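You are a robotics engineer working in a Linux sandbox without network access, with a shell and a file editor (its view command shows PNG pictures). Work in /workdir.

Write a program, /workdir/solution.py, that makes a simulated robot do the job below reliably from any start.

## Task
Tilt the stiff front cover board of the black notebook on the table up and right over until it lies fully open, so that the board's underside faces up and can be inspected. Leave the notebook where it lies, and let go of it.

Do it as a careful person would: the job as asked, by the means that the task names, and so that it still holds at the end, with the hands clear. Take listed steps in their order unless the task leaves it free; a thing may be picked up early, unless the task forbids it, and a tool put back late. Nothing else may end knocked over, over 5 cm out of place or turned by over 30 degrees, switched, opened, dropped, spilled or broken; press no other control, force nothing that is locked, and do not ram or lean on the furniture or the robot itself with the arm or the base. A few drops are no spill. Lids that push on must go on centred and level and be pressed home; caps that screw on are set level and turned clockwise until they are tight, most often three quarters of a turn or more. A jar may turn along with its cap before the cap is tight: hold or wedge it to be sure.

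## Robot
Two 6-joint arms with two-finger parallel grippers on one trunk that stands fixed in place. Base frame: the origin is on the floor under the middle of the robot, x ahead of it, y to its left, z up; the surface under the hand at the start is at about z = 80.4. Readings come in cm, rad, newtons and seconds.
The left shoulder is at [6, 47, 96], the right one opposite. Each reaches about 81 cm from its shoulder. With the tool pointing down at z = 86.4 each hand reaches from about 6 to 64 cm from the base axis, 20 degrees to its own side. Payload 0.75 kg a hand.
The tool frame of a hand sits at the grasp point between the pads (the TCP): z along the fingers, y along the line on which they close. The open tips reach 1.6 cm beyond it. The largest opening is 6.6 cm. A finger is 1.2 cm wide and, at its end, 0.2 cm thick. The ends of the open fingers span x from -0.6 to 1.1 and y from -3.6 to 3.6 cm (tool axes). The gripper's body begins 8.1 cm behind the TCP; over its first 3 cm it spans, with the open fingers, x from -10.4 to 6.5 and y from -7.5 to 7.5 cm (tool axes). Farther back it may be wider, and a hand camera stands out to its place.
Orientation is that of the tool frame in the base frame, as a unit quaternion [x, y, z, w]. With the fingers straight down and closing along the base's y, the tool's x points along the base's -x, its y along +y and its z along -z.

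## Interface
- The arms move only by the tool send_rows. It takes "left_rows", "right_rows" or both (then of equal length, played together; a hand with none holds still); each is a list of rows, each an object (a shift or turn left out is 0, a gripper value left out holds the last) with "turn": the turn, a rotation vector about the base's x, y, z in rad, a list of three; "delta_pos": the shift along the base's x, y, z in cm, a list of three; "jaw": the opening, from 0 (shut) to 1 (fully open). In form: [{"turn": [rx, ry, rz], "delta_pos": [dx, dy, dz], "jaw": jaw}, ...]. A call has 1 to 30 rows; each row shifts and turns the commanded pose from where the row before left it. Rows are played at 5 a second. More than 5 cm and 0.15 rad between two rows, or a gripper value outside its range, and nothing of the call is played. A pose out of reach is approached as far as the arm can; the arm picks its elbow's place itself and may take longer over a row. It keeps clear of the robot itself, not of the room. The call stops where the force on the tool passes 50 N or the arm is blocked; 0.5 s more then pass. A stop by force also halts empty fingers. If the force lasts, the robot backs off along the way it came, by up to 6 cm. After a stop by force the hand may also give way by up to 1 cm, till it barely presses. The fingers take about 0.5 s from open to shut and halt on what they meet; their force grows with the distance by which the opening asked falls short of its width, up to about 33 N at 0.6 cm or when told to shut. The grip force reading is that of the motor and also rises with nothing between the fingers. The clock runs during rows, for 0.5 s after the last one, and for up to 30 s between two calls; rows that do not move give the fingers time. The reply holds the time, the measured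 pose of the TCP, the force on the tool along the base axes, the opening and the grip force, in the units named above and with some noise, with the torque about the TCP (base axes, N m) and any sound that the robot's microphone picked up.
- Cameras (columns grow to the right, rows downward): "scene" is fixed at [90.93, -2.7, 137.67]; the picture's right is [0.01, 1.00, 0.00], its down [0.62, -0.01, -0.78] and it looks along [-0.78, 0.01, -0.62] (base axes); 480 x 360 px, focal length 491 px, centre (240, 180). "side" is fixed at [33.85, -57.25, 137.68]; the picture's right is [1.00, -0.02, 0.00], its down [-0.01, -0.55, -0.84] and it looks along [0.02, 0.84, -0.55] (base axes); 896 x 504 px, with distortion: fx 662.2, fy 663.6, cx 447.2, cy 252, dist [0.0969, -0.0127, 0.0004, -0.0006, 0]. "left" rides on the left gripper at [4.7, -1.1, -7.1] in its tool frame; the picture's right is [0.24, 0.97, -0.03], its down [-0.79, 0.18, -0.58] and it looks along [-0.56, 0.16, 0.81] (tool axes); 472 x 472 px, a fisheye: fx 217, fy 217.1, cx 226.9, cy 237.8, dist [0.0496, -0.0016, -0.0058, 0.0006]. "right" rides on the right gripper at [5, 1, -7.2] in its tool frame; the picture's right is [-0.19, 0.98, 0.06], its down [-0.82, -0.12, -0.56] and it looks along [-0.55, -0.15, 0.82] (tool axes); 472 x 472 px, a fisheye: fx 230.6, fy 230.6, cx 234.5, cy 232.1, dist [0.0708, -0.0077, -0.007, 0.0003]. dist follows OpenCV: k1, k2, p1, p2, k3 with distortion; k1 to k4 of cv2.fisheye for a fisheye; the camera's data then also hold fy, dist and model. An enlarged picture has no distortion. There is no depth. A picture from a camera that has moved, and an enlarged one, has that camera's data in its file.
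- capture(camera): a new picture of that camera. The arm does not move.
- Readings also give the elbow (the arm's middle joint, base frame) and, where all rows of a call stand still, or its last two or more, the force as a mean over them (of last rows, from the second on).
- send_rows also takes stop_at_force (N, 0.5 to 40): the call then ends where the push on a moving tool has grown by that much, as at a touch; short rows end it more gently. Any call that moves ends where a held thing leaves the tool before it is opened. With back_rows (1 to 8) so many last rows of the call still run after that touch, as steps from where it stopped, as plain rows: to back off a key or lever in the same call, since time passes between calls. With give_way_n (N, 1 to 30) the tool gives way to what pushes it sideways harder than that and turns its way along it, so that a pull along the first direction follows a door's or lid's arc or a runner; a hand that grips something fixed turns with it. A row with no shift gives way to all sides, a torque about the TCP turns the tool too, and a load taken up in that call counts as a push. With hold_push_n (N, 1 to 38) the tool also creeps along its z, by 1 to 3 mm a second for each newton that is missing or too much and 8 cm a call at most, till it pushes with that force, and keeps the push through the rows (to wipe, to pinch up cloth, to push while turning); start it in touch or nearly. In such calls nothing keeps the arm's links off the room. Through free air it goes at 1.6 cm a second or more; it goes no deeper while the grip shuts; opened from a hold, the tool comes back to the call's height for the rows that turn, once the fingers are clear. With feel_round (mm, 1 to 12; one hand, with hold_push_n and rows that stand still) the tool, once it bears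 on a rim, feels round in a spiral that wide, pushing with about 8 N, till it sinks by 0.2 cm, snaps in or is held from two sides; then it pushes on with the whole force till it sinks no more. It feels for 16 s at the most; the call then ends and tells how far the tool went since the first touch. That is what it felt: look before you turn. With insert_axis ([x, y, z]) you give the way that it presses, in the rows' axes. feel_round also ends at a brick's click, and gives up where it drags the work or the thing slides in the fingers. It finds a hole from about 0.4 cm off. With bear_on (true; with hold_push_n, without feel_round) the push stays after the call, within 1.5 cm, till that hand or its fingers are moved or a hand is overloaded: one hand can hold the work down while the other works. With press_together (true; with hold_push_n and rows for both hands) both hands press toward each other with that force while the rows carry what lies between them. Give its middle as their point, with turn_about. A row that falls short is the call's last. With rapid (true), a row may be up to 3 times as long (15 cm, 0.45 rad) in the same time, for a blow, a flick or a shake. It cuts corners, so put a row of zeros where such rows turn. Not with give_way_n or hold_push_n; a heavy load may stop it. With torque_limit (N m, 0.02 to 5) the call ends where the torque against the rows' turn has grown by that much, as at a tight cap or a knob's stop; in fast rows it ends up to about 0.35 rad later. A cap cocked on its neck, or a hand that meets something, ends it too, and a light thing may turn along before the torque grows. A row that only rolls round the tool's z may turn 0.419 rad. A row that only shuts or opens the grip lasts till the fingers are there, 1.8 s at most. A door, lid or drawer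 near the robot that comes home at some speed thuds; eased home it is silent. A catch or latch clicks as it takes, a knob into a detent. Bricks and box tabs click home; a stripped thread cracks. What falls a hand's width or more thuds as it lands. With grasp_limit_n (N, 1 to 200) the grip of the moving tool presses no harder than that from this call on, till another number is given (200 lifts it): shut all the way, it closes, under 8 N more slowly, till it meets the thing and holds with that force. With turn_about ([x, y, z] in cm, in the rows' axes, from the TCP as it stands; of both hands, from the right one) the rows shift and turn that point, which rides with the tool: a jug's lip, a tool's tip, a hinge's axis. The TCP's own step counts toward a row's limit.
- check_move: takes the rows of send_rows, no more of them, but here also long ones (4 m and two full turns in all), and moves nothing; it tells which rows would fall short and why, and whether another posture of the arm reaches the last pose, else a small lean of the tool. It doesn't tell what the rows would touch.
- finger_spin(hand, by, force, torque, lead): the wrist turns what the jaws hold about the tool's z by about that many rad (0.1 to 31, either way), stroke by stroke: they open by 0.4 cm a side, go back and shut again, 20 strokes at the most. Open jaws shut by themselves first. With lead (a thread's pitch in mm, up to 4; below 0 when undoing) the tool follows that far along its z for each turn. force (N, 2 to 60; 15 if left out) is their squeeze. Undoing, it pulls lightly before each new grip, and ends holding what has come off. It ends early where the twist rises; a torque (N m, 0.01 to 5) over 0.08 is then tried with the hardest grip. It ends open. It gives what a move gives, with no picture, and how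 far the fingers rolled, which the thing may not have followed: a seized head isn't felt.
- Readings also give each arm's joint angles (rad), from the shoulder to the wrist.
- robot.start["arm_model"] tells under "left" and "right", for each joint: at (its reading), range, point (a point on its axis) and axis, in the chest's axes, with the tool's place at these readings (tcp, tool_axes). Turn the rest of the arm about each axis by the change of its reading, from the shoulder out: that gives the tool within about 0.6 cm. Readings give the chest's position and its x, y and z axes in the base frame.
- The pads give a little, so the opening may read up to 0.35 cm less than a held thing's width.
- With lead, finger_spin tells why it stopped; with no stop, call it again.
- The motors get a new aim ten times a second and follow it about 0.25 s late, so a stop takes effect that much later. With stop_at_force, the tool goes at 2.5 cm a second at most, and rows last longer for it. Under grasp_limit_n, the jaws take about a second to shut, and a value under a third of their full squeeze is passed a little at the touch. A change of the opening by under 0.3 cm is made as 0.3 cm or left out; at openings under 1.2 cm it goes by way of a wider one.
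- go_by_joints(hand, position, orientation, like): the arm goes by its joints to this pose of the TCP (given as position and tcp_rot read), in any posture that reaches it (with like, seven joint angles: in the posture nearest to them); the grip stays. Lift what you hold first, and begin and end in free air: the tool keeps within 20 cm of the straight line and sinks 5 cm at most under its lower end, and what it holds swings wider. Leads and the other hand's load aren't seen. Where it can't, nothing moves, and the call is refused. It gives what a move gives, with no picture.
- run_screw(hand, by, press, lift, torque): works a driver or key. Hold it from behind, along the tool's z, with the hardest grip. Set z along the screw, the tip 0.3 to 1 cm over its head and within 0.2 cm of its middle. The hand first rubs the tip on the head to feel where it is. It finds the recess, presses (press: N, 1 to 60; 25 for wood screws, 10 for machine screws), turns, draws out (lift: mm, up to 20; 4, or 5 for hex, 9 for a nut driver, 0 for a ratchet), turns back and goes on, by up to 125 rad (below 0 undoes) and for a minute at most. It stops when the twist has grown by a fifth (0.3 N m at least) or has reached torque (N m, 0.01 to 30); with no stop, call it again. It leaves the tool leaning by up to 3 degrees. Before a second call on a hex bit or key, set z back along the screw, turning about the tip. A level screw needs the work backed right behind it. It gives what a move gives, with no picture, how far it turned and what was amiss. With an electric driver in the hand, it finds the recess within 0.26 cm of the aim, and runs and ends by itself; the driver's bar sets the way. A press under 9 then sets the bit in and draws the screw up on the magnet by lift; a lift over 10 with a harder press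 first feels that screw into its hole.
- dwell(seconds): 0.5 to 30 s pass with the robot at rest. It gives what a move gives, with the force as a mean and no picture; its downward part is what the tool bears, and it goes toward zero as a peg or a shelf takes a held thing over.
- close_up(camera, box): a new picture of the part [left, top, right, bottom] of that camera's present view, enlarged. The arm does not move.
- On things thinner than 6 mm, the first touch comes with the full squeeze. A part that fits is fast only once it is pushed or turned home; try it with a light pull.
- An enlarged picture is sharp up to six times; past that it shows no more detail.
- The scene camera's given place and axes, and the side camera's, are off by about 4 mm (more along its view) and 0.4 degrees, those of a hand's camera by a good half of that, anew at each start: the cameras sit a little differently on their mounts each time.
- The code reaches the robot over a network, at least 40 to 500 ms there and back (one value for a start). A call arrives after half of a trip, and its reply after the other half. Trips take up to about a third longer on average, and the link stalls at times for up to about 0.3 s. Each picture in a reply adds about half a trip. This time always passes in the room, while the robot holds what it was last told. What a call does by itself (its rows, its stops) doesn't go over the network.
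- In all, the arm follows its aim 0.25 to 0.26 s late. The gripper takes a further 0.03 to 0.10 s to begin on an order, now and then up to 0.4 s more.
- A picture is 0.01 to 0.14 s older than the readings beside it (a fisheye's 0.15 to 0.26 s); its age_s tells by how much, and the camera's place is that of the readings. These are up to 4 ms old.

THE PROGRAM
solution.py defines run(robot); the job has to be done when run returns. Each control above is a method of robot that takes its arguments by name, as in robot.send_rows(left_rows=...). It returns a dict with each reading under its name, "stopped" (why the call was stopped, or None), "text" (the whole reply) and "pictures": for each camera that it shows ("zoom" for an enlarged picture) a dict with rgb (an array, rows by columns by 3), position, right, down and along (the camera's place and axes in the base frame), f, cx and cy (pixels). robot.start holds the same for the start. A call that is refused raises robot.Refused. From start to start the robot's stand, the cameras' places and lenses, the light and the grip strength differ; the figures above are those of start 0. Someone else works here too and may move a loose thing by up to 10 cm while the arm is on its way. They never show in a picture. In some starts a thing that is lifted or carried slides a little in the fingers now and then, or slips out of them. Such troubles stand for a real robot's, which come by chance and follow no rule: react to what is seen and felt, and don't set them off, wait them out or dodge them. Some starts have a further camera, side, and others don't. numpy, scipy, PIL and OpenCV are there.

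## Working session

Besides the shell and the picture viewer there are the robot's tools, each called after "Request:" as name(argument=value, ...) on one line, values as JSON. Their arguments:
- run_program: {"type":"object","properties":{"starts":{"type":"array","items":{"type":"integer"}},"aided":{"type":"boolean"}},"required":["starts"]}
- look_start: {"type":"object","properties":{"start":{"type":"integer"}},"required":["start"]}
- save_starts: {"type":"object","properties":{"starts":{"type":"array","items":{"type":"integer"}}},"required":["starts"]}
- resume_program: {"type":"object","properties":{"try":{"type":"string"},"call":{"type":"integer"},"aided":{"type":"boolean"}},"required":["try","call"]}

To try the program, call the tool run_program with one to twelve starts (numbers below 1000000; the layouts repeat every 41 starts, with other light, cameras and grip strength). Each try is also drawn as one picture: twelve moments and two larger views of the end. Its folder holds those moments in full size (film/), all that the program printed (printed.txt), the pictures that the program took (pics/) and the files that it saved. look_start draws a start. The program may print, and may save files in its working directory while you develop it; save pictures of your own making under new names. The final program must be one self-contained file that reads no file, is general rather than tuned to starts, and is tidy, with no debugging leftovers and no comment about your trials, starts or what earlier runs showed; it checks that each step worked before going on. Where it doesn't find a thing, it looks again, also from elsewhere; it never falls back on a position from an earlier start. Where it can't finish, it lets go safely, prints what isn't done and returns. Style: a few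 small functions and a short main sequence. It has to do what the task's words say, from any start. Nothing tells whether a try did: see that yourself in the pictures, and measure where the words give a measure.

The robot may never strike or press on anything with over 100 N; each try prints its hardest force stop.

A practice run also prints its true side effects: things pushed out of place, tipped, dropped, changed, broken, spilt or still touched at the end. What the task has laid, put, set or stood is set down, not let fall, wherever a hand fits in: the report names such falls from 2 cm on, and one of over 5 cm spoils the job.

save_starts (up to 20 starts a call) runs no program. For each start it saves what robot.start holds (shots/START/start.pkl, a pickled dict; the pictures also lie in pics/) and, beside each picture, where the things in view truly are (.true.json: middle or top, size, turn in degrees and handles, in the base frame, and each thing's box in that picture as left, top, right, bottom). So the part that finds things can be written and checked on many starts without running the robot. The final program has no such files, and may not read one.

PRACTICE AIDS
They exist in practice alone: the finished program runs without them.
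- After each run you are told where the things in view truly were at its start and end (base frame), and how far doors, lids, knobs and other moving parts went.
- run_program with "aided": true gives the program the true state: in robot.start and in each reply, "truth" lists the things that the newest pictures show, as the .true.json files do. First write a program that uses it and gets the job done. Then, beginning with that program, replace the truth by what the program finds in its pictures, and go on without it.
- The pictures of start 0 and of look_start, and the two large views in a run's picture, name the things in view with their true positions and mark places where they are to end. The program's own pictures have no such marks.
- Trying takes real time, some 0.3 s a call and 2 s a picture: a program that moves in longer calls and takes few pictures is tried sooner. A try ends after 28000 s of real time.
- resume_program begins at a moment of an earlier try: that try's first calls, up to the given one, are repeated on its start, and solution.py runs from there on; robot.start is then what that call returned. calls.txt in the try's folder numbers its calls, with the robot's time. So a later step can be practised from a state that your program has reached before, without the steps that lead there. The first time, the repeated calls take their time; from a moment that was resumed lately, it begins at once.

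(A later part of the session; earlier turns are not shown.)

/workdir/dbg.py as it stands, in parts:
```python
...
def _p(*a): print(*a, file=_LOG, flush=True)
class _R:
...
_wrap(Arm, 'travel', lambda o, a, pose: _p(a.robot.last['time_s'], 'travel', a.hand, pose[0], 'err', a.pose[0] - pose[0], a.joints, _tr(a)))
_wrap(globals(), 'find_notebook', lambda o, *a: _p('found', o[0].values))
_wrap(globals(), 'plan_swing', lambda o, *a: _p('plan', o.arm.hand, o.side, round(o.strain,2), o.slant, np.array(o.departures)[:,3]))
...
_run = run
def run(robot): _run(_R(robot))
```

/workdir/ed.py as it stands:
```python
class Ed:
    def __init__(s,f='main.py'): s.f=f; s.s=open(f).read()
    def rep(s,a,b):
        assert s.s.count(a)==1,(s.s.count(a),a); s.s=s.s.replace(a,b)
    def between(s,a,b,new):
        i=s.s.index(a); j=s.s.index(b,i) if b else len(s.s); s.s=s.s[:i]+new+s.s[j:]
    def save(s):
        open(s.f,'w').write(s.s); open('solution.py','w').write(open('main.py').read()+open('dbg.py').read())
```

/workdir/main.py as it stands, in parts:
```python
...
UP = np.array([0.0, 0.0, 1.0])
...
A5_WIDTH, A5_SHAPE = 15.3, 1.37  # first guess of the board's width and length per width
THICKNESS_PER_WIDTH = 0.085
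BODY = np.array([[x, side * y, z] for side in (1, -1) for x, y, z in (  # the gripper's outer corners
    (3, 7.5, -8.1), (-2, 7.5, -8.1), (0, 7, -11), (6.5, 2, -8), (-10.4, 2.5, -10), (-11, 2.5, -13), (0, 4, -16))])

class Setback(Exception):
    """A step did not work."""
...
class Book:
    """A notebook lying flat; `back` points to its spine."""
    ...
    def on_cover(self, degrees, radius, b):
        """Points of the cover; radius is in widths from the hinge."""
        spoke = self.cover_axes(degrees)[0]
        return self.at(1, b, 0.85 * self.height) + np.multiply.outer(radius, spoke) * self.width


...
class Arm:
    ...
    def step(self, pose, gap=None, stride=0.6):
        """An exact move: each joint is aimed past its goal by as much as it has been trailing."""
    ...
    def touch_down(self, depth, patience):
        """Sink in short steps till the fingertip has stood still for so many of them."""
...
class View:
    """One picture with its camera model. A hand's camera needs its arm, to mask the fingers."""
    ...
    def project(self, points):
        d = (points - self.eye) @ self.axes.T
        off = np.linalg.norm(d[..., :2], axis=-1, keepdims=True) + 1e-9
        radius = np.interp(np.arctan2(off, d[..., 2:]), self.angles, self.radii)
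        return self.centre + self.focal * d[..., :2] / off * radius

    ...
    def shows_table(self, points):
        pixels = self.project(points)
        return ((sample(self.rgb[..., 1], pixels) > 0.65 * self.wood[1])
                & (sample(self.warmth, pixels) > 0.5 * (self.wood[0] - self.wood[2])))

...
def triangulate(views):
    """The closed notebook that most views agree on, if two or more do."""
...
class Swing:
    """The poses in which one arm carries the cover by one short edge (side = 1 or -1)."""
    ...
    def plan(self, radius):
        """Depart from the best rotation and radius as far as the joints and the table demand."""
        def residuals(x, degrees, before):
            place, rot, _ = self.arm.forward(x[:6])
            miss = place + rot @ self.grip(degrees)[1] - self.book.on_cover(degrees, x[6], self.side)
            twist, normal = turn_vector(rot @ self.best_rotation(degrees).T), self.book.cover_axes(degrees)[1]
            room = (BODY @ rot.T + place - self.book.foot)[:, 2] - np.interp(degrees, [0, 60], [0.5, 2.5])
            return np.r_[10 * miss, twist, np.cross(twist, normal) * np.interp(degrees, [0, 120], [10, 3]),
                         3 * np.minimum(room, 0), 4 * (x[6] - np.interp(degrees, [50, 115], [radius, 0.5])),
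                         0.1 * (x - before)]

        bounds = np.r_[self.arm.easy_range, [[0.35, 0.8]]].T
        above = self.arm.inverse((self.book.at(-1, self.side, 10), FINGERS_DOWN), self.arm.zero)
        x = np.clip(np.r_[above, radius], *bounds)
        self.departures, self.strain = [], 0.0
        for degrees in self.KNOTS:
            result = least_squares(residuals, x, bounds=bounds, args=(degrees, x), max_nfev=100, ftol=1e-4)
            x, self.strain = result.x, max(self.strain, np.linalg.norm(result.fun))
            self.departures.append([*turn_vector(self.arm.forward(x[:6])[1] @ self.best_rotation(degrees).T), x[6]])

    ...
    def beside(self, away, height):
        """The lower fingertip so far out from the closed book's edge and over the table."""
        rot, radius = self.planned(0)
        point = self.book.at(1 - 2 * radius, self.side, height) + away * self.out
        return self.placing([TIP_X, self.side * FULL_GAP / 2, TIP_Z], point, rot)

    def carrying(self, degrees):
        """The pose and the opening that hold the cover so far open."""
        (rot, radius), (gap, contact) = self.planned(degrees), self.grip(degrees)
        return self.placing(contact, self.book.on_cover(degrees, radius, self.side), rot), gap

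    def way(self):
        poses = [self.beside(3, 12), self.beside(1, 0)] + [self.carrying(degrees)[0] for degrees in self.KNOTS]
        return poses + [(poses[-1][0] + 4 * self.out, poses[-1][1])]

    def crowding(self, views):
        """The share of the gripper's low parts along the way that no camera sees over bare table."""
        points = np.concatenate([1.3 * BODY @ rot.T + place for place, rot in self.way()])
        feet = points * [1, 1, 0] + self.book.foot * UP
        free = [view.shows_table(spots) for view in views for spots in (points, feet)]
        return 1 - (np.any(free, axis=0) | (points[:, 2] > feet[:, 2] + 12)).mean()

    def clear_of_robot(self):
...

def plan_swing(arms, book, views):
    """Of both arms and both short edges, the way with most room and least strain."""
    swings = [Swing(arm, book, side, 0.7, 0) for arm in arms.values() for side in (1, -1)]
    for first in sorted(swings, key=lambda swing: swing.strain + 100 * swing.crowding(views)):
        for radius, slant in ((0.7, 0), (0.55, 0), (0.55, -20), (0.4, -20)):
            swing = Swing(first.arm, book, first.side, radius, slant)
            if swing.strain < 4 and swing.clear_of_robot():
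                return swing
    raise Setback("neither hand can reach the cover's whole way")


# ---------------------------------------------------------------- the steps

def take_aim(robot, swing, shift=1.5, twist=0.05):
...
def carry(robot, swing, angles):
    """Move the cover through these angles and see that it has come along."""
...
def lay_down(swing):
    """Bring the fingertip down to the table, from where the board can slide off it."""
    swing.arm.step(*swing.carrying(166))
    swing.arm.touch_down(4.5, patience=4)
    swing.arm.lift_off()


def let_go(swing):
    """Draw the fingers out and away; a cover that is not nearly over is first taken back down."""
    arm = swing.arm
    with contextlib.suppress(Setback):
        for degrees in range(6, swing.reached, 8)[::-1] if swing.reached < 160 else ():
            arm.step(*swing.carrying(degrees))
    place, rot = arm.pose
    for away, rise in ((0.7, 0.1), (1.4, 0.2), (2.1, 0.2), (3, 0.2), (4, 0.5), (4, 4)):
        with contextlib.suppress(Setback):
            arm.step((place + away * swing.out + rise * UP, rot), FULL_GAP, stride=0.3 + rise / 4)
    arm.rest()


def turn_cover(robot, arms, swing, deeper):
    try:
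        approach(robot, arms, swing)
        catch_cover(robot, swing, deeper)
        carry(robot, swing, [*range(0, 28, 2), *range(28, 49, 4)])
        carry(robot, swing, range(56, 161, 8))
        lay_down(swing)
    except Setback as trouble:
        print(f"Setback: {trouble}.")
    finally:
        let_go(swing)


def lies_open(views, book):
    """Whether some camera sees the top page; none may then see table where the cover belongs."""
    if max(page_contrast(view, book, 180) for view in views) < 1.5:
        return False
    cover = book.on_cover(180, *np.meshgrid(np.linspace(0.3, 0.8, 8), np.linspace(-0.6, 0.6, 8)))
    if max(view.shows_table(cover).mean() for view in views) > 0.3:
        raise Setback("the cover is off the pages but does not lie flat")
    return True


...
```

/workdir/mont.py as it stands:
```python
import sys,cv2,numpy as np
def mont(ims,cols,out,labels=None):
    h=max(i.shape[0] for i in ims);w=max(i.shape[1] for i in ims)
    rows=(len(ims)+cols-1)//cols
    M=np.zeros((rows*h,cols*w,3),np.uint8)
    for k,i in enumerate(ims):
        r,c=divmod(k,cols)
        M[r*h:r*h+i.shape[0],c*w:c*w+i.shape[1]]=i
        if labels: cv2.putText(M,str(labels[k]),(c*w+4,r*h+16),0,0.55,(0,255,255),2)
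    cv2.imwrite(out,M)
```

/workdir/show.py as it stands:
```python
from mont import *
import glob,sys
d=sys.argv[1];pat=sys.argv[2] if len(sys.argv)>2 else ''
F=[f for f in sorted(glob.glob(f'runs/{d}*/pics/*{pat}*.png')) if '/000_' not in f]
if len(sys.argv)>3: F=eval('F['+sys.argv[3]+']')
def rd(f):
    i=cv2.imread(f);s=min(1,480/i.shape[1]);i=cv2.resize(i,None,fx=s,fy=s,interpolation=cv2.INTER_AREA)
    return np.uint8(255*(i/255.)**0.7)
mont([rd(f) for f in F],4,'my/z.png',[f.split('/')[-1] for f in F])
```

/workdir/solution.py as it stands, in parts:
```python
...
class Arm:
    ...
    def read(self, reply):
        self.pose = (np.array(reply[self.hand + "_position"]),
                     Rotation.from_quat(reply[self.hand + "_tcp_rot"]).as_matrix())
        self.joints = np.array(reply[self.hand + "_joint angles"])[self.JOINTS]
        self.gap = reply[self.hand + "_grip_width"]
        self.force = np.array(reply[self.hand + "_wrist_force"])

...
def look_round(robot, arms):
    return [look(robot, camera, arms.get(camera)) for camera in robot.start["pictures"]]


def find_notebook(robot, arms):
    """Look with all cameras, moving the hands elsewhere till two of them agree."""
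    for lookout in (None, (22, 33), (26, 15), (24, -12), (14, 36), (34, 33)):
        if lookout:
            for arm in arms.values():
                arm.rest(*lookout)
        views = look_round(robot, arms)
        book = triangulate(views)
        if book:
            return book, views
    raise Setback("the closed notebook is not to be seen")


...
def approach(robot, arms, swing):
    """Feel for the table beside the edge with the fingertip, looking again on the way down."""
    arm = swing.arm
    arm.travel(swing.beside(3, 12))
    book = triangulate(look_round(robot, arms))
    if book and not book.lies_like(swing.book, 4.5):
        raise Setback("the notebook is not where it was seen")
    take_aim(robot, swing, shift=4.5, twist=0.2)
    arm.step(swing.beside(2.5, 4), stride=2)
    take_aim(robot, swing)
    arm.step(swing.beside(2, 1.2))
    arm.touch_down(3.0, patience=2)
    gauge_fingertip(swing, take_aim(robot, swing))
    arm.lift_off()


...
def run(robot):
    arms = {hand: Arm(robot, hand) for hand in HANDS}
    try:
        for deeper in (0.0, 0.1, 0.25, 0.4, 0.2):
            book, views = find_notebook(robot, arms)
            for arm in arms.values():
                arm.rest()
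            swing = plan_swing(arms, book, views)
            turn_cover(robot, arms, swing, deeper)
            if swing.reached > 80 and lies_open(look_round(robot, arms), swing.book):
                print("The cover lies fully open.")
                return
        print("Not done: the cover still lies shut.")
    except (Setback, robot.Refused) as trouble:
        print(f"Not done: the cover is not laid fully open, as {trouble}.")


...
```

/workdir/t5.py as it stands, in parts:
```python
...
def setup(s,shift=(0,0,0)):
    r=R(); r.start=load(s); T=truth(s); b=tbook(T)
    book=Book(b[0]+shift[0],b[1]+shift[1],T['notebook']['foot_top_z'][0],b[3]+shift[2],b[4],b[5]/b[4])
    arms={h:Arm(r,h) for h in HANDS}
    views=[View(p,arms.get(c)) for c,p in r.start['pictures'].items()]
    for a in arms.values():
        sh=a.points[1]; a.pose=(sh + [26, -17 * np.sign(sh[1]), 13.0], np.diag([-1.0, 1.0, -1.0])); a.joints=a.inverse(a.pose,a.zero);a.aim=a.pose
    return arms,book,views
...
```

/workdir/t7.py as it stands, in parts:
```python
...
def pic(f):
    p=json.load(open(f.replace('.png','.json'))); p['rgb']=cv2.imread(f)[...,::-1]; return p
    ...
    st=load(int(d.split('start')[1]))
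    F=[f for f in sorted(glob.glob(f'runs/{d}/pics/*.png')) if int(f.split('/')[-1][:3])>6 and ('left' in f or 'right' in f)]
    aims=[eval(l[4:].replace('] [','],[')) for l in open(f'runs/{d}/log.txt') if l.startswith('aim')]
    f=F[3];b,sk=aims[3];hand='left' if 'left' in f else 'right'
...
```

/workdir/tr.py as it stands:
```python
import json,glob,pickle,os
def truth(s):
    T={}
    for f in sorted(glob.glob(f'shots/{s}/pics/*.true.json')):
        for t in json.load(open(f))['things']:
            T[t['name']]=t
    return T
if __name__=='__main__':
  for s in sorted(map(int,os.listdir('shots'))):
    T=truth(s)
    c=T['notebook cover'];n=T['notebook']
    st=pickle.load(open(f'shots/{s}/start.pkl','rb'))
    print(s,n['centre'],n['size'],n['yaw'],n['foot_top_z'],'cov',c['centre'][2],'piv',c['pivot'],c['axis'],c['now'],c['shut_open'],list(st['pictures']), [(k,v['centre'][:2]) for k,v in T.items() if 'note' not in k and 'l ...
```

Request:
run_program(starts=[2027,2028,2029,2030,2032,2033,2034,2036,2037,2038,2039,2040])

```text
start 2027: the program ran to its end; ended at 129 s after 100 calls; force stops 0; side effects: none; picture: runs/017_start2027/film.png
truly, at the start (base frame, cm): notebook cover middle [37.3, 4.6, 75.3], turned to -0.0 degrees (shut 0.0, open 180.0); notebook middle [37.3, 4.6, 74.6], turned -177.0 degrees; red bangle middle [56.2, 24.9, 74.7], turned 93.0 degrees; right table drawer middle [43.5, 3.1, 63.6], slid to -0.0 (shut 0.0, open 31.5); jewelry box lid middle [53.6, -21.0, 80.6], turned to -0.0 degrees (shut 0.0, open 102.0); jewelry box middle [53.6, -21.0, 77.0], turned 58.0 degrees; gray sock middle [74.7, 6.5, 74.9], its own corners (two of the hem, then the upper outer ends) [[89.4, -5.0, 75.2], [77.8, 14.0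, 74.9], [57.5, 13.3, 74.9], [58.0, 6.5, 75.2]], the middle of its top edge [80.4, 4.2, 74.3], 100% lying open
truly, at the end (base frame, cm): notebook cover middle [52.9, 5.3, 75.1], turned to 179.9 degrees (shut 0.0, open 180.0); jewelry box lid middle [53.6, -21.0, 80.6], turned to -0.0 degrees (shut 0.0, open 102.0); jewelry box middle [53.6, -21.0, 77.0], turned 58.0 degrees; red bangle middle [56.2, 24.9, 74.7], turned 93.0 degrees; notebook middle [37.4, 4.4, 74.6], turned -177.0 degrees
truly, parts that move: notebook cover turns from 0 (shut) to 180 (open) degrees: -0 at the start, -0 to 179.9 on the way, 179.9 at the end; right table drawer slides from 0 (shut) to 315 (open) mm: -0 at the start, -0 to -0 on the way, -0 at the end; jewelry box lid turns from 0 (shut) to 102 (open) degrees: -0 at the start, -0 to -0 on the way, -0 at the end
The cover lies fully open.

start 2028: the program ran to its end; ended at 108 s after 94 calls; force stops 0; side effects: none; picture: runs/017_start2028/film.png
truly, at the start (base frame, cm): notebook cover middle [33.2, 5.3, 76.3], turned to -0.0 degrees (shut 0.0, open 180.0); red bangle middle [51.3, 26.6, 75.7], turned 96.0 degrees; notebook middle [33.2, 5.3, 75.7], turned -174.0 degrees; gray sock middle [70.7, 9.0, 75.9], its own corners (two of the hem, then the upper outer ends) [[86.0, -1.9, 76.2], [73.4, 16.6, 75.9], [53.1, 15.0, 75.9], [53.8, 8.2, 76.2]], the middle of its top edge [76.5, 6.9, 75.4], 100% lying open; jewelry box lid middle [54.9, -27.7, 81.6], turned to -0.0 degrees (shut 0.0, open 102.0); jewelry box middle [54.9, -27.7, 78.0], turned 103.0 degrees
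truly, at the end (base frame, cm): notebook cover middle [48.5, 6.3, 76.1], turned to 179.7 degrees (shut 0.0, open 180.0); jewelry box lid middle [54.9, -27.7, 81.6], turned to -0.0 degrees (shut 0.0, open 102.0); red bangle middle [51.3, 26.6, 75.7], turned 96.0 degrees; jewelry box middle [54.9, -27.7, 78.0], turned 103.0 degrees; notebook middle [33.2, 4.7, 75.7], turned -174.0 degrees
truly, parts that move: notebook cover turns from 0 (shut) to 180 (open) degrees: -0 at the start, -0 to 179.7 on the way, 179.7 at the end; jewelry box lid turns from 0 (shut) to 102 (open) degrees: -0 at the start, -0 to -0 on the way, -0 at the end
The cover lies fully open.

start 2029: the program ran to its end; ended at 112 s after 101 calls; force stops 0; side effects: none; picture: runs/017_start2029/film.png
truly, at the start (base frame, cm): notebook cover middle [41.8, -2.6, 82.8], turned to -0.0 degrees (shut 0.0, open 180.0); notebook middle [41.8, -2.6, 82.1], turned 174.0 degrees; red bangle middle [66.0, 16.1, 82.1], turned 84.0 degrees; jewelry box lid middle [55.9, -42.0, 88.6], turned to -0.0 degrees (shut 0.0, open 102.0); jewelry box middle [55.9, -41.9, 84.7], turned 105.0 degrees
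truly, at the end (base frame, cm): notebook cover middle [58.5, -4.5, 82.6], turned to 179.7 degrees (shut 0.0, open 180.0); jewelry box lid middle [55.9, -42.0, 88.6], turned to -0.0 degrees (shut 0.0, open 102.0); jewelry box middle [55.9, -41.9, 84.7], turned 105.0 degrees; notebook middle [41.9, -2.7, 82.1], turned 174.0 degrees; red bangle middle [66.0, 16.1, 82.1], turned 84.0 degrees
truly, parts that move: notebook cover turns from 0 (shut) to 180 (open) degrees: -0 at the start, -0 to 179.7 on the way, 179.7 at the end; jewelry box lid turns from 0 (shut) to 102 (open) degrees: -0 at the start, -0 to -0 on the way, -0 at the end
The cover lies fully open.

start 2030: the program ran to its end; ended at 110 s after 98 calls; force stops 0; side effects: none; picture: runs/017_start2030/film.png
truly, at the start (base frame, cm): notebook cover middle [33.5, -0.7, 73.8], turned to -0.0 degrees (shut 0.0, open 180.0); notebook middle [33.5, -0.7, 73.2], turned 179.0 degrees; jewelry box lid middle [49.5, -29.5, 79.0], turned to -0.0 degrees (shut 0.0, open 102.0); red bangle middle [53.4, 17.8, 73.2], turned 89.0 degrees; jewelry box middle [49.5, -29.4, 75.5], turned 124.0 degrees
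truly, at the end (base frame, cm): notebook cover middle [47.9, -1.0, 73.6], turned to 179.6 degrees (shut 0.0, open 180.0); jewelry box lid middle [49.5, -29.5, 79.0], turned to -0.0 degrees (shut 0.0, open 102.0); jewelry box middle [49.5, -29.4, 75.5], turned 124.0 degrees; red bangle middle [53.4, 17.8, 73.2], turned 89.0 degrees
truly, parts that move: notebook cover turns from 0 (shut) to 180 (open) degrees: -0 at the start, -0 to 179.6 on the way, 179.6 at the end; jewelry box lid turns from 0 (shut) to 102 (open) degrees: -0 at the start, -0 to -0 on the way, -0 at the end
Not done: the cover is not laid fully open, as the cover is off the pages but does not lie flat.

start 2032: the program ran to its end; ended at 120 s after 110 calls; force stops 0; side effects: none; picture: runs/017_start2032/film.png
truly, at the start (base frame, cm): notebook cover middle [40.0, 0.0, 83.4], turned to -0.0 degrees (shut 0.0, open 180.0); notebook middle [40.0, 0.0, 82.7], turned 178.0 degrees; jewelry box lid middle [55.6, -32.8, 89.1], turned to -0.0 degrees (shut 0.0, open 102.0); jewelry box middle [55.6, -32.8, 85.2], turned 135.0 degrees; right table drawer middle [40.7, -2.1, 70.6], slid to 5.86 (shut 0.0, open 34.3); red bangle middle [62.5, 20.2, 82.7], turned 88.0 degrees
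truly, at the end (base frame, cm): notebook cover middle [56.6, -1.2, 83.2], turned to 179.7 degrees (shut 0.0, open 180.0); jewelry box lid middle [55.6, -32.8, 89.1], turned to -0.0 degrees (shut 0.0, open 102.0); jewelry box middle [55.6, -32.8, 85.2], turned 135.0 degrees; notebook middle [39.8, -0.7, 82.7], turned 178.0 degrees; red bangle middle [62.5, 20.2, 82.7], turned 88.0 degrees
truly, parts that move: notebook cover turns from 0 (shut) to 180 (open) degrees: -0 at the start, -0 to 179.7 on the way, 179.7 at the end; jewelry box lid turns from 0 (shut) to 102 (open) degrees: -0 at the start, -0 to -0 on the way, -0 at the end; right table drawer slides from 0 (shut) to 343 (open) mm: 58.6 at the start, 58.6 to 58.6 on the way, 58.6 at the end
The cover lies fully open.

start 2033: the program ran to its end; ended at 151 s after 98 calls; force stops 0; side effects: none; picture: runs/017_start2033/film.png
truly, at the start (base frame, cm): notebook cover middle [37.1, 1.0, 74.2], turned to -0.0 degrees (shut 0.0, open 180.0); notebook middle [37.1, 1.0, 73.6], turned 175.0 degrees; red bangle middle [58.4, 17.9, 73.7], turned 85.0 degrees; jewelry box lid middle [49.7, -32.5, 79.4], turned to -0.0 degrees (shut 0.0, open 102.0); right table drawer middle [42.8, -1.4, 62.8], slid to -0.0 (shut 0.0, open 30.9); jewelry box middle [49.8, -32.5, 75.9], turned 42.0 degrees; gray sock middle [73.6, -2.6, 73.8], its own corners (two of the hem, then the upper outer ends) [[86.2, -16.0, 74.2], [77.7, 4.1, 73.8], [57.9, 6.5, 73.9], [57.4, -0.2, 74.1]], the middle of its top edge [78.8, -5.7, 73.3], 100% lying open
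truly, at the end (base frame, cm): notebook cover middle [50.8, -0.2, 74.1], turned to 179.4 degrees (shut 0.0, open 180.0); jewelry box lid middle [49.7, -32.5, 79.4], turned to -0.0 degrees (shut 0.0, open 102.0); jewelry box middle [49.8, -32.5, 75.9], turned 42.0 degrees
truly, parts that move: notebook cover turns from 0 (shut) to 180 (open) degrees: -0 at the start, -0 to 179.4 on the way, 179.4 at the end; jewelry box lid turns from 0 (shut) to 102 (open) degrees: -0 at the start, -0 to -0 on the way, -0 at the end; right table drawer slides from 0 (shut) to 309 (open) mm: -0 at the start, -0 to -0 on the way, -0 at the end
The cover lies fully open.

start 2034: the program ran to its end; ended at 122 s after 102 calls; force stops 0; side effects: none; picture: runs/017_start2034/film.png
truly, at the start (base frame, cm): notebook cover middle [43.9, 4.2, 83.9], turned to -0.0 degrees (shut 0.0, open 180.0); notebook middle [43.9, 4.2, 83.2], turned -177.0 degrees; right table drawer middle [50.7, 2.4, 70.9], slid to 0.0 (shut 0.0, open 35.2); jewelry box lid middle [59.9, -31.8, 89.8], turned to -0.0 degrees (shut 0.0, open 102.0); red bangle middle [65.2, 26.6, 83.2], turned 93.0 degrees
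truly, at the end (base frame, cm): notebook cover middle [60.5, 4.5, 83.7], turned to 179.5 degrees (shut 0.0, open 180.0); jewelry box lid middle [59.9, -31.8, 89.8], turned to -0.0 degrees (shut 0.0, open 102.0); jewelry box middle [59.9, -31.8, 85.8], turned 59.0 degrees; notebook middle [44.0, 3.8, 83.2], turned -178.0 degrees; red bangle middle [65.2, 26.6, 83.2], turned 93.0 degrees
truly, parts that move: notebook cover turns from 0 (shut) to 180 (open) degrees: -0 at the start, -0 to 179.5 on the way, 179.5 at the end; right table drawer slides from 0 (shut) to 352 (open) mm: 0 at the start, 0 to 0 on the way, 0 at the end; jewelry box lid turns from 0 (shut) to 102 (open) degrees: -0 at the start, -0 to -0 on the way, -0 at the end
The cover lies fully open.

start 2036: the program ran to its end; ended at 136 s after 102 calls; force stops 0; side effects: none; picture: runs/017_start2036/film.png
truly, at the start (base frame, cm): notebook cover middle [38.8, -1.0, 75.8], turned to -0.0 degrees (shut 0.0, open 180.0); jewelry box lid middle [58.5, -31.7, 81.2], turned to -0.0 degrees (shut 0.0, open 102.0); jewelry box middle [58.5, -31.7, 77.6], turned 67.0 degrees; notebook middle [38.8, -1.0, 75.2], turned -175.0 degrees; red bangle middle [57.4, 19.8, 75.2], turned 95.0 degrees; right table drawer middle [40.9, -2.8, 64.1], slid to 4.07 (shut 0.0, open 31.8)
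truly, at the end (base frame, cm): notebook cover middle [53.3, -0.2, 75.7], turned to 179.5 degrees (shut 0.0, open 180.0); jewelry box lid middle [58.5, -31.7, 81.2], turned to -0.0 degrees (shut 0.0, open 102.0); jewelry box middle [58.5, -31.7, 77.6], turned 67.0 degrees; red bangle middle [57.4, 19.8, 75.2], turned 95.0 degrees; notebook middle [38.8, -1.3, 75.2], turned -176.0 degrees
truly, parts that move: notebook cover turns from 0 (shut) to 180 (open) degrees: -0 at the start, -0 to 179.5 on the way, 179.5 at the end; jewelry box lid turns from 0 (shut) to 102 (open) degrees: -0 at the start, -0 to -0 on the way, -0 at the end; right table drawer slides from 0 (shut) to 318 (open) mm: 40.7 at the start, 40.7 to 40.7 on the way, 40.7 at the end
The cover lies fully open.

start 2037: the program ran to its end; ended at 133 s after 104 calls; force stops 0; side effects: none; picture: runs/017_start2037/film.png
truly, at the start (base frame, cm): notebook cover middle [38.1, -2.8, 82.0], turned to -0.0 degrees (shut 0.0, open 180.0); notebook middle [38.1, -2.8, 81.4], turned 179.0 degrees; red bangle middle [60.0, 17.4, 81.5], turned 89.0 degrees; jewelry box lid middle [54.3, -39.9, 87.8], turned to -0.0 degrees (shut 0.0, open 102.0); jewelry box middle [54.3, -39.9, 83.9], turned 29.0 degrees
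truly, at the end (base frame, cm): notebook cover middle [53.5, -3.2, 81.9], turned to 179.3 degrees (shut 0.0, open 180.0); jewelry box lid middle [54.3, -39.9, 87.8], turned to -0.0 degrees (shut 0.0, open 102.0); jewelry box middle [54.3, -39.9, 83.9], turned 29.0 degrees; notebook middle [38.1, -3.0, 81.4], turned 179.0 degrees; red bangle middle [60.0, 17.4, 81.5], turned 89.0 degrees
truly, parts that move: notebook cover turns from 0 (shut) to 180 (open) degrees: -0 at the start, -0 to 179.3 on the way, 179.3 at the end; jewelry box lid turns from 0 (shut) to 102 (open) degrees: -0 at the start, -0 to -0 on the way, -0 at the end
The cover lies fully open.

start 2038: the program ran to its end; ended at 115 s after 106 calls; force stops 0; side effects: none; picture: runs/017_start2038/film.png
truly, at the start (base frame, cm): notebook cover middle [40.7, 5.7, 83.4], turned to -0.0 degrees (shut 0.0, open 180.0); notebook middle [40.7, 5.7, 82.8], turned -177.0 degrees; red bangle middle [61.6, 27.9, 82.9], turned 93.0 degrees; jewelry box lid middle [61.9, -22.3, 89.4], turned to -0.0 degrees (shut 0.0, open 102.0); jewelry box middle [61.9, -22.3, 85.4], turned 112.0 degrees
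truly, at the end (base frame, cm): notebook cover middle [55.8, 6.0, 83.3], turned to 179.8 degrees (shut 0.0, open 180.0); jewelry box lid middle [61.9, -22.3, 89.4], turned to -0.0 degrees (shut 0.0, open 102.0); notebook middle [40.7, 5.2, 82.8], turned -177.0 degrees; red bangle middle [61.6, 27.9, 82.9], turned 93.0 degrees; jewelry box middle [61.9, -22.3, 85.4], turned 112.0 degrees
truly, parts that move: notebook cover turns from 0 (shut) to 180 (open) degrees: -0 at the start, -0 to 179.8 on the way, 179.8 at the end; jewelry box lid turns from 0 (shut) to 102 (open) degrees: -0 at the start, -0 to -0 on the way, -0 at the end; right table drawer slides from 0 (shut) to 347 (open) mm: -0 at the start, -0 to -0 on the way, -0 at the end
The cover lies fully open.

start 2039: the program ran to its end; ended at 111 s after 100 calls; force stops 0; side effects: none; picture: runs/017_start2039/film.png
truly, at the start (base frame, cm): notebook cover middle [38.8, 6.4, 83.9], turned to -0.0 degrees (shut 0.0, open 180.0); notebook middle [38.8, 6.4, 83.1], turned -175.0 degrees; red bangle middle [59.0, 29.4, 83.2], turned 95.0 degrees; right table drawer middle [40.8, 4.5, 70.9], slid to 4.83 (shut 0.0, open 34.8); jewelry box lid middle [62.2, -24.1, 89.7], turned to -0.0 degrees (shut 0.0, open 102.0); jewelry box middle [62.3, -24.1, 85.7], turned 100.0 degrees
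truly, at the end (base frame, cm): notebook cover middle [55.9, 7.5, 83.7], turned to 179.8 degrees (shut 0.0, open 180.0); notebook middle [38.7, 6.0, 83.1], turned -175.0 degrees; jewelry box lid middle [62.2, -24.1, 89.7], turned to -0.0 degrees (shut 0.0, open 102.0); red bangle middle [59.0, 29.4, 83.2], turned 95.0 degrees; jewelry box middle [62.3, -24.1, 85.7], turned 100.0 degrees
truly, parts that move: notebook cover turns from 0 (shut) to 180 (open) degrees: -0 at the start, -0 to 179.8 on the way, 179.8 at the end; right table drawer slides from 0 (shut) to 348 (open) mm: 48.3 at the start, 48.3 to 48.3 on the way, 48.3 at the end; jewelry box lid turns from 0 (shut) to 102 (open) degrees: -0 at the start, -0 to -0 on the way, -0 at the end
The cover lies fully open.

start 2040: the program ran to its end; ended at 146 s after 104 calls; force stops 0; side effects: none; picture: runs/017_start2040/film.png
truly, at the start (base frame, cm): notebook cover middle [42.9, -0.3, 83.9], turned to -0.0 degrees (shut 0.0, open 180.0); notebook middle [42.9, -0.3, 83.2], turned 175.0 degrees; jewelry box lid middle [57.0, -35.2, 89.9], turned to -0.0 degrees (shut 0.0, open 102.0); jewelry box middle [57.0, -35.2, 85.9], turned 66.0 degrees; red bangle middle [66.9, 19.1, 83.3], turned 85.0 degrees
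truly, at the end (base frame, cm): notebook cover middle [58.6, -2.3, 83.8], turned to 179.2 degrees (shut 0.0, open 180.0); jewelry box lid middle [57.0, -35.2, 89.9], turned to -0.0 degrees (shut 0.0, open 102.0); jewelry box middle [57.0, -35.2, 85.9], turned 66.0 degrees; notebook middle [42.9, -0.9, 83.2], turned 175.0 degrees; red bangle middle [66.9, 19.1, 83.3], turned 85.0 degrees
truly, parts that move: notebook cover turns from 0 (shut) to 180 (open) degrees: -0 at the start, -0 to 179.2 on the way, 179.2 at the end; jewelry box lid turns from 0 (shut) to 102 (open) degrees: -0 at the start, -0 to -0 on the way, -0 at the end
The cover lies fully open.
```

```bash
cd /workdir && cp main.py main_v4.py; grep -hE "SETBACK|TEXT" runs/017*/log.txt | cut -c1-200; grep -E "^(found|aim|tri|contrast|tip)" runs/017_start2030/log.txt; python3 show.py 017_start2030 '' -4:; for d in runs/017*; do ls $d/pics | grep -c "000_side.png"; done | tr '\n' ' '
```

```text
SETBACK the cover is off the pages but does not lie flat
tri [33.86 -0.91 72.75 -0.01 14.17  1.36]
found [33.86 -0.91 72.75 -0.01 14.17  1.36]
tri [33.4  -1.08 72.66 -0.01 14.24  1.37]
aim [33.001, -1.409, 72.833, -0.009, 14.165, 1.363] [0.61, 2.2, 5.55]
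aim [33.03, -1.506, 72.772, -0.01, 14.165, 1.364] [2.05, 2.06, 5.4]
aim [33.183, -1.41, 73.035, -0.011, 14.165, 1.363] [2.09, 2.32, 4.8]
tip [-0.13  0.12  0.15]
aim [33.19, -1.455, 73.034, -0.011, 14.165, 1.364] [2.09, 2.41, 4.76]
contrast 48 4.08
contrast 160 4.43
contrast 180 2.98
contrast 180 2.71
contrast 180 4.28
contrast 180 4.09
1 1 1 1 1 1 1 1 1 1 1 1 
```

View /workdir/my/z.png

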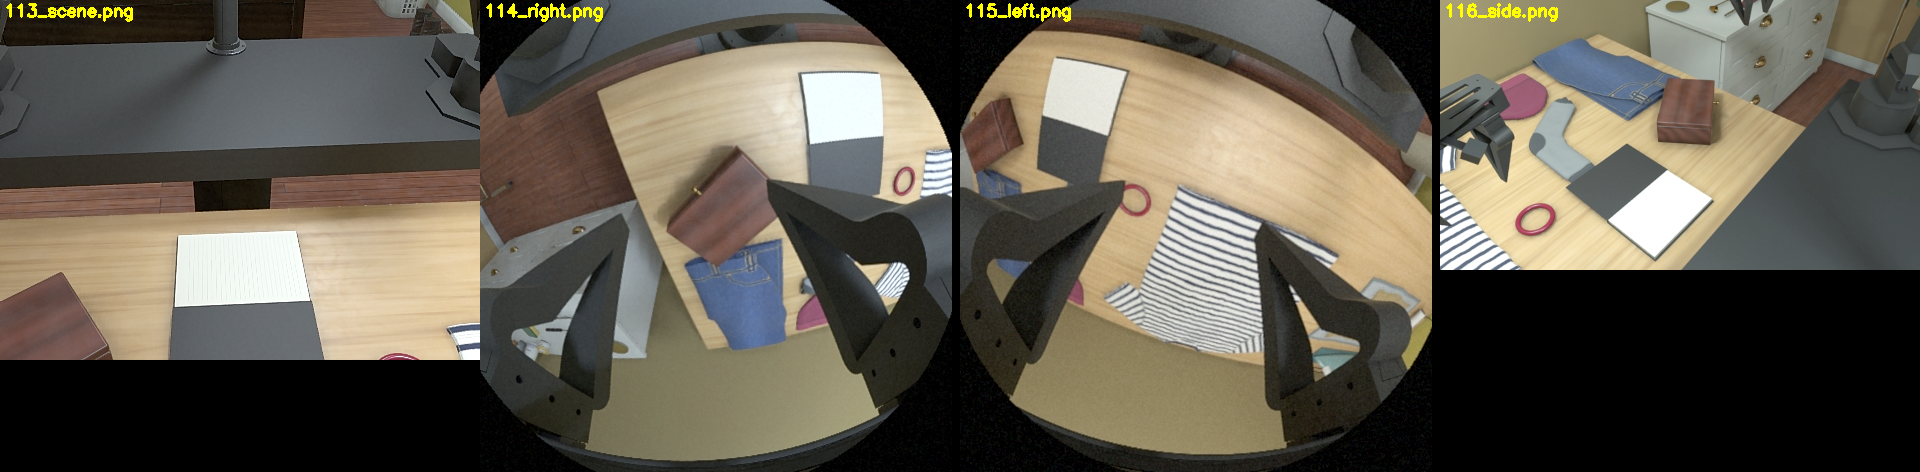

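```bash
cd /workdir && cat > t9.py <<'E'
from t7 import *
for d in sorted(glob.glob('runs/'+sys.argv[1]+'*')):
    aims=[eval(l[4:].replace('] [','],[')) for l in open(f'{d}/log.txt') if l.startswith('aim')]
    book=Book(*aims[-1][0]);o=[]
    for f in sorted(glob.glob(d+'/pics/*.png'))[-4:]:
        v=View(pic(f));c=book.on_cover(180,*np.meshgrid(np.linspace(0.3,0.8,8),np.linspace(-.6,.6,8)))
        o.append('%s %.2f'%(f.split('_')[-1][:-4],v.shows_table(c).mean()))
    print(d,o)
E
python3 t9.py 017; ls shots/*/pics/000_side.png | wc -l; ls shots | wc -l
cat > t10.py <<'E'
from t5 import *
import os
from multiprocessing import Pool
def job(s):
    arms,book,views=setup(s)
    b=triangulate(views[:3])
    return s,None if b is None else (b.values-book.values)[[0,1,2,4]]
if __name__=='__main__':
  for s,e in Pool(2).map(job,sorted(map(int,os.listdir('shots')))):
    if e is None or np.linalg.norm(e[:3])>2.2: print(s,e)
E
OMP_NUM_THREADS=1 python3 t10.py
```

```text
runs/017_start2027 ['scene 0.00', 'right 0.00', 'left 0.00', 'side 0.00']
runs/017_start2028 ['scene 0.00', 'right 0.00', 'left 0.00', 'side 0.00']
runs/017_start2029 ['scene 0.00', 'right 0.00', 'left 0.00', 'side 0.00']
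runs/017_start2030 ['scene 0.00', 'right 0.00', 'left 0.38', 'side 0.00']
runs/017_start2032 ['scene 0.00', 'right 0.00', 'left 0.00', 'side 0.00']
runs/017_start2033 ['scene 0.00', 'right 0.17', 'left 0.00', 'side 0.00']
runs/017_start2034 ['scene 0.00', 'right 0.00', 'left 0.00', 'side 0.00']
runs/017_start2036 ['scene 0.00', 'right 0.00', 'left 0.09', 'side 0.00']
runs/017_start2037 ['scene 0.00', 'right 0.00', 'left 0.00', 'side 0.00']
runs/017_start2038 ['scene 0.00', 'right 0.00', 'left 0.00', 'side 0.00']
runs/017_start2039 ['scene 0.00', 'right 0.00', 'left 0.00', 'side 0.00']
runs/017_start2040 ['scene 0.00', 'right 0.00', 'left 0.00', 'side 0.00']
60
60
2 None
3 None
7 None
8 None
11 None
16 None
25 None
34 None
37 None
39 None
42 None
43 None
48 None
54 None
166 None
1004 None
1007 None
```

```bash
cd /workdir && python3 - <<'E'
from ed import Ed
e=Ed()
e.rep('''        self.departures, self.strain = [], 0.0
        for degrees in self.KNOTS:
            result = least_squares(residuals, x, bounds=bounds, args=(degrees, x), max_nfev=100, ftol=1e-4)
            x, self.strain = result.x, max(self.strain, np.linalg.norm(result.fun))
''','''        self.departures, self.strain, self.reach = [], 0.0, 0
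        for degrees in self.KNOTS:
            result = least_squares(residuals, x, bounds=bounds, args=(degrees, x), max_nfev=100, ftol=1e-4)
            x, self.strain = result.x, max(self.strain, np.linalg.norm(result.fun))
            self.reach = degrees if self.strain < 4 else self.reach
''')
e.rep('''        poses = [self.beside(3, 12), self.beside(1, 0)] + [self.carrying(degrees)[0] for degrees in self.KNOTS]
''','''        poses = [self.beside(3, 12), self.beside(1, 0)]
        poses += [self.carrying(degrees)[0] for degrees in self.KNOTS if degrees <= self.reach]
''')
e.between('def plan_swing(','# ---------------------------------------------------------------- the steps','''def plan_swing(arms, book, views):
    """Of both arms and both short edges, the way with most room and least strain that leads past upright."""
    swings = [Swing(arm, book, side, 0.7, 0) for arm in arms.values() for side in (1, -1)]
    swings = [swing for swing in swings if swing.reach > PAST_UPRIGHT and swing.crowding(views) < 0.15]
    for first in sorted(swings, key=lambda swing: min(swing.strain, 6) + 100 * swing.crowding(views)):
        for radius, slant in ((0.7, 0), (0.55, 0), (0.55, -20), (0.4, -20)):
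            swing = Swing(first.arm, book, first.side, radius, slant)
            if swing.reach > PAST_UPRIGHT and swing.clear_of_robot():
                return swing
    raise Setback("neither hand has a free way to turn the cover")


''')
e.rep('THICKNESS_PER_WIDTH = 0.085\n','THICKNESS_PER_WIDTH = 0.085\nPAST_UPRIGHT = 120  # degrees; from here on the cover\'s weight opens it\n')
e.rep('''a cover that is not nearly over is first taken back down.''','''a cover that would fall shut is first taken back down.''')
e.rep('if swing.reached < 160 else ()','if swing.reached < PAST_UPRIGHT else ()')
e.rep('''        carry(robot, swing, range(56, 161, 8))
        lay_down(swing)
''','''        carry(robot, swing, [degrees for degrees in range(56, 161, 8) if degrees <= swing.reach])
        if swing.reached > 150:
            lay_down(swing)
''')
e.rep("    swing.arm.step(*swing.carrying(166))\n    swing.arm.touch_down(4.5,","    swing.arm.step(*swing.carrying(min(swing.reach, 166)))\n    swing.arm.touch_down(5.0,")
e.rep('''none may then see table where the cover belongs."""''','''no fixed one may then see table where the cover belongs."""''')
e.rep("    if max(view.shows_table(cover).mean() for view in views) > 0.3:","    if any(view.shows_table(cover).mean() > 0.3 for view in views if not view.arm):")
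e.rep('"the cover is off the pages but does not lie flat"','"it is off the pages but does not lie flat"')
e.save()
E
cat > t10.py <<'E'
from t5 import *
import os
from multiprocessing import Pool
def job(s):
    arms,book,views=setup(s)
    S=[Swing(a,book,side,.7,0) for a in arms.values() for side in(1,-1)]
    return '%d '%s+' | '.join('%s%+d %3d %4.1f %.3f %.3f'%(w.arm.hand[0],w.side,w.reach,min(w.strain,6),w.crowding(views),w.crowding(views[:3])) for w in S if w.reach>120)
if __name__=='__main__':
  for l in Pool(2).map(job,range(41)): print(l)
E
OMP_NUM_THREADS=1 python3 t10.py
```

```text
0 l+1 172  0.3 0.000 0.004 | l-1 143  6.0 0.148 0.148 | r+1 143  6.0 0.138 0.158 | r-1 172  0.3 0.170 0.174
1 l+1 172  0.4 0.022 0.049 | l-1 172  3.7 0.112 0.112 | r+1 157  6.0 0.143 0.157 | r-1 172  0.3 0.040 0.049
2 l+1 172  1.1 0.031 0.058 | l-1 172  0.2 0.067 0.067
3 l+1 172  0.3 0.000 0.000 | r+1 172  3.1 0.112 0.112 | r-1 172  0.3 0.018 0.036
4 l+1 172  0.2 0.000 0.004 | l-1 172  3.5 0.143 0.147 | r-1 172  0.3 0.183 0.192
5 l+1 172  0.3 0.000 0.000 | l-1 172  3.4 0.094 0.103 | r-1 172  0.8 0.080 0.085
6 l+1 172  0.3 0.000 0.004 | l-1 143  6.0 0.148 0.148 | r+1 143  6.0 0.143 0.143 | r-1 172  0.3 0.058 0.067
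7 l+1 172  0.4 0.004 0.004 | l-1 172  2.8 0.098 0.107 | r+1 129  6.0 0.192 0.220 | r-1 172  0.3 0.179 0.179
8 l+1 172  0.2 0.000 0.000 | l-1 157  6.0 0.119 0.119 | r-1 172  0.4 0.125 0.165
9 l+1 172  1.1 0.000 0.022 | r+1 172  3.0 0.107 0.107 | r-1 172  0.3 0.143 0.143
10 l+1 172  0.3 0.000 0.000 | l-1 172  3.1 0.112 0.121 | r+1 143  6.0 0.092 0.107 | r-1 172  0.3 0.089 0.089
11 l+1 172  1.2 0.000 0.000 | r+1 157  4.2 0.129 0.129 | r-1 172  0.3 0.152 0.161
12 l+1 172  0.3 0.004 0.004 | l-1 157  5.4 0.124 0.124 | r+1 129  6.0 0.126 0.126 | r-1 172  0.3 0.174 0.196
13 l+1 172  0.3 0.000 0.004 | l-1 129  6.0 0.192 0.214 | r+1 172  2.7 0.147 0.161 | r-1 172  0.3 0.161 0.268
14 l+1 172  0.3 0.004 0.004 | l-1 172  2.7 0.103 0.107 | r-1 172  0.3 0.076 0.080
15 l+1 172  0.3 0.031 0.031 | l-1 172  2.6 0.098 0.125 | r+1 129  6.0 0.165 0.165 | r-1 172  0.3 0.174 0.174
16 l+1 172  0.3 0.000 0.000 | l-1 172  3.7 0.121 0.125 | r-1 172  0.4 0.201 0.205
17 l+1 172  0.3 0.000 0.000 | l-1 172  2.4 0.054 0.067 | r-1 172  0.3 0.179 0.183
18 l+1 172  0.3 0.004 0.036 | l-1 172  3.7 0.103 0.103 | r-1 172  0.3 0.214 0.214
19 l+1 172  0.3 0.000 0.000 | l-1 172  2.7 0.076 0.125 | r-1 172  0.3 0.062 0.067
20 l+1 172  0.5 0.000 0.000 | r+1 143  6.0 0.112 0.112 | r-1 172  0.3 0.076 0.076
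21 l+1 172  0.3 0.000 0.000 | l-1 143  6.0 0.138 0.138 | r+1 157  5.6 0.129 0.129 | r-1 172  0.3 0.268 0.268
22 l+1 172  0.7 0.000 0.000 | r+1 129  6.0 0.148 0.159 | r-1 172  0.3 0.201 0.201
23 l+1 172  0.2 0.000 0.022 | l-1 143  6.0 0.148 0.153 | r+1 143  6.0 0.112 0.138 | r-1 172  0.3 0.156 0.179
24 l+1 172  0.3 0.000 0.004 | l-1 143  6.0 0.128 0.143 | r+1 129  6.0 0.093 0.126 | r-1 172  0.3 0.058 0.098
25 l+1 172  0.2 0.000 0.022 | l-1 157  6.0 0.052 0.057 | r-1 172  0.8 0.116 0.116
26 l+1 172  0.2 0.000 0.000 | l-1 157  6.0 0.143 0.143 | r-1 172  0.6 0.152 0.174
27 l+1 172  0.3 0.000 0.000 | l-1 129  6.0 0.121 0.126 | r+1 143  6.0 0.143 0.153 | r-1 172  0.3 0.031 0.031
28 l+1 172  0.3 0.000 0.000 | l-1 129  6.0 0.148 0.154 | r+1 172  3.4 0.080 0.080 | r-1 172  0.3 0.009 0.013
29 l+1 172  0.3 0.000 0.000 | l-1 172  3.1 0.143 0.147 | r-1 172  0.6 0.134 0.134
30 l+1 172  0.3 0.000 0.018 | l-1 172  3.1 0.103 0.103 | r-1 172  0.6 0.076 0.076
31 l+1 172  0.5 0.000 0.004 | r+1 129  6.0 0.137 0.137 | r-1 172  0.3 0.098 0.098
32 l+1 172  0.3 0.000 0.004 | l-1 157  6.0 0.143 0.162 | r+1 157  6.0 0.138 0.171 | r-1 172  0.3 0.152 0.156
33 l+1 172  0.5 0.000 0.036 | r+1 157  6.0 0.133 0.143 | r-1 172  0.3 0.201 0.237
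34 l+1 172  0.3 0.004 0.018 | l-1 143  6.0 0.143 0.158 | r+1 143  6.0 0.148 0.158 | r-1 172  0.3 0.143 0.143
35 l+1 172  0.4 0.000 0.000 | l-1 143  6.0 0.148 0.158 | r-1 172  0.3 0.076 0.147
36 l+1 172  0.3 0.000 0.000 | l-1 157  6.0 0.138 0.138 | r-1 172  0.3 0.058 0.058
37 l+1 172  0.3 0.000 0.049 | l-1 172  3.3 0.107 0.116 | r-1 172  0.3 0.103 0.103
38 l+1 172  0.3 0.000 0.000 | l-1 143  6.0 0.133 0.138 | r+1 143  6.0 0.158 0.173 | r-1 172  0.3 0.080 0.107
39 l+1 172  0.3 0.000 0.013 | l-1 129  6.0 0.159 0.170 | r+1 172  4.0 0.116 0.121 | r-1 172  0.3 0.054 0.054
40 l+1 172  0.3 0.000 0.009 | l-1 143  6.0 0.163 0.189 | r+1 172  3.0 0.103 0.147 | r-1 172  0.3 0.143 0.147
```

```bash
cd /workdir && cat > t11.py <<'E'
from t5 import *
from mont import mont
I=[]
for s in map(int,sys.argv[1:]):
    arms,book,views=setup(s)
    S=[Swing(arms['left'],book,1,.7,0),Swing(arms['right' if book.foot[1]<30 else 'left'],book,-1,.7,0)]
    ims=[np.uint8(255*(v.rgb[...,::-1]/255)**.7).copy() for v in views]
    for w in S:
        points = np.concatenate([1.3 * BODY @ rot.T + place for place, rot in w.way()])
        feet = points * [1, 1, 0] + book.foot * UP
        free = np.any([view.shows_table(spots) for view in views[:3] for spots in (points, feet)],0);low=points[:,2]<=feet[:,2]+12
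        for v,i in zip(views,ims):
            for q,f in zip(v.project(feet[low]),free[low]): cv2.circle(i,tuple(np.int32(q)),2,(0,200,0) if f else (255,0,255),-1)
    I+=ims[:3]
mont(I,3,'my/z.png')
E
python3 t11.py 1 2
```

```text
(no output)
```

View /workdir/my/z.png

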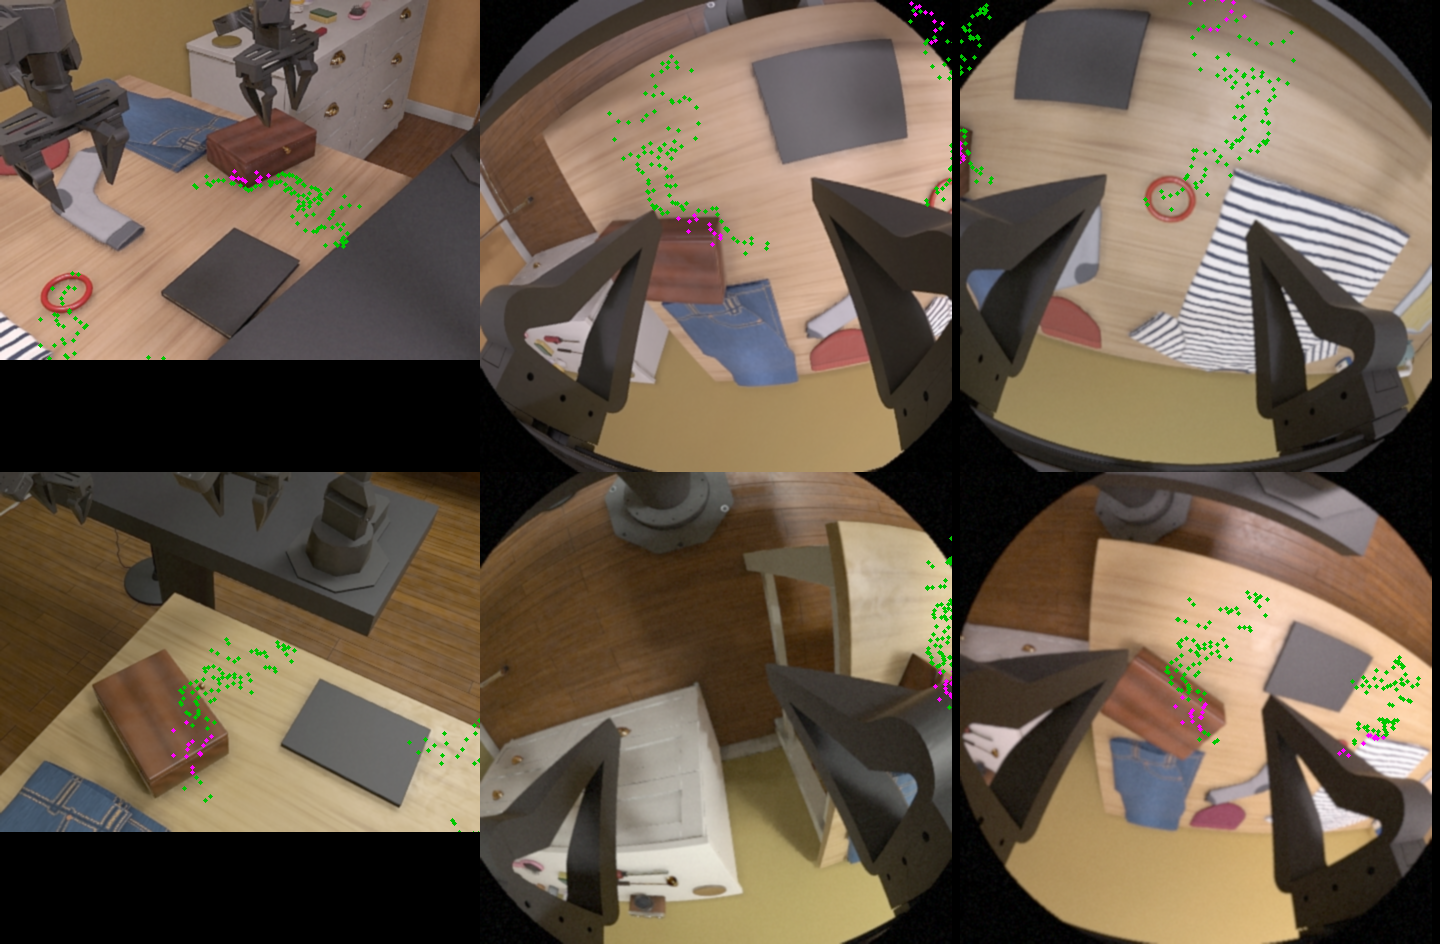

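```bash
cd /workdir && python3 - <<'E'
from ed import Ed
e=Ed()
e.rep('''        views = look_round(robot, arms)
        book = triangulate(views)
        if book:
            return book, views
''','''        book = triangulate(look_round(robot, arms))
        if book:
            return book
''')
e.rep('''            book, views = find_notebook(robot, arms)
''','''            book = find_notebook(robot, arms)
''')
e.rep("swing = plan_swing(arms, book, views)","swing = plan_swing(arms, book, look_round(robot, arms))")
e.rep("min(swing.strain, 6) + 100 * swing.crowding(views)","min(swing.strain, 6) + 200 * swing.crowding(views)")
s=open('dbg.py').read().replace("_p('found', o[0].values)","_p('found', o.values)");open('dbg.py','w').write(s)
e.save()
open('solution.py','a').write('''
def run(robot):
    r = _R(robot)
    r.start = dict(r.start, pictures={k: v for k, v in r.start['pictures'].items() if k != 'side'})
    _run(r)
''')
E
```

```text
(no output)
```

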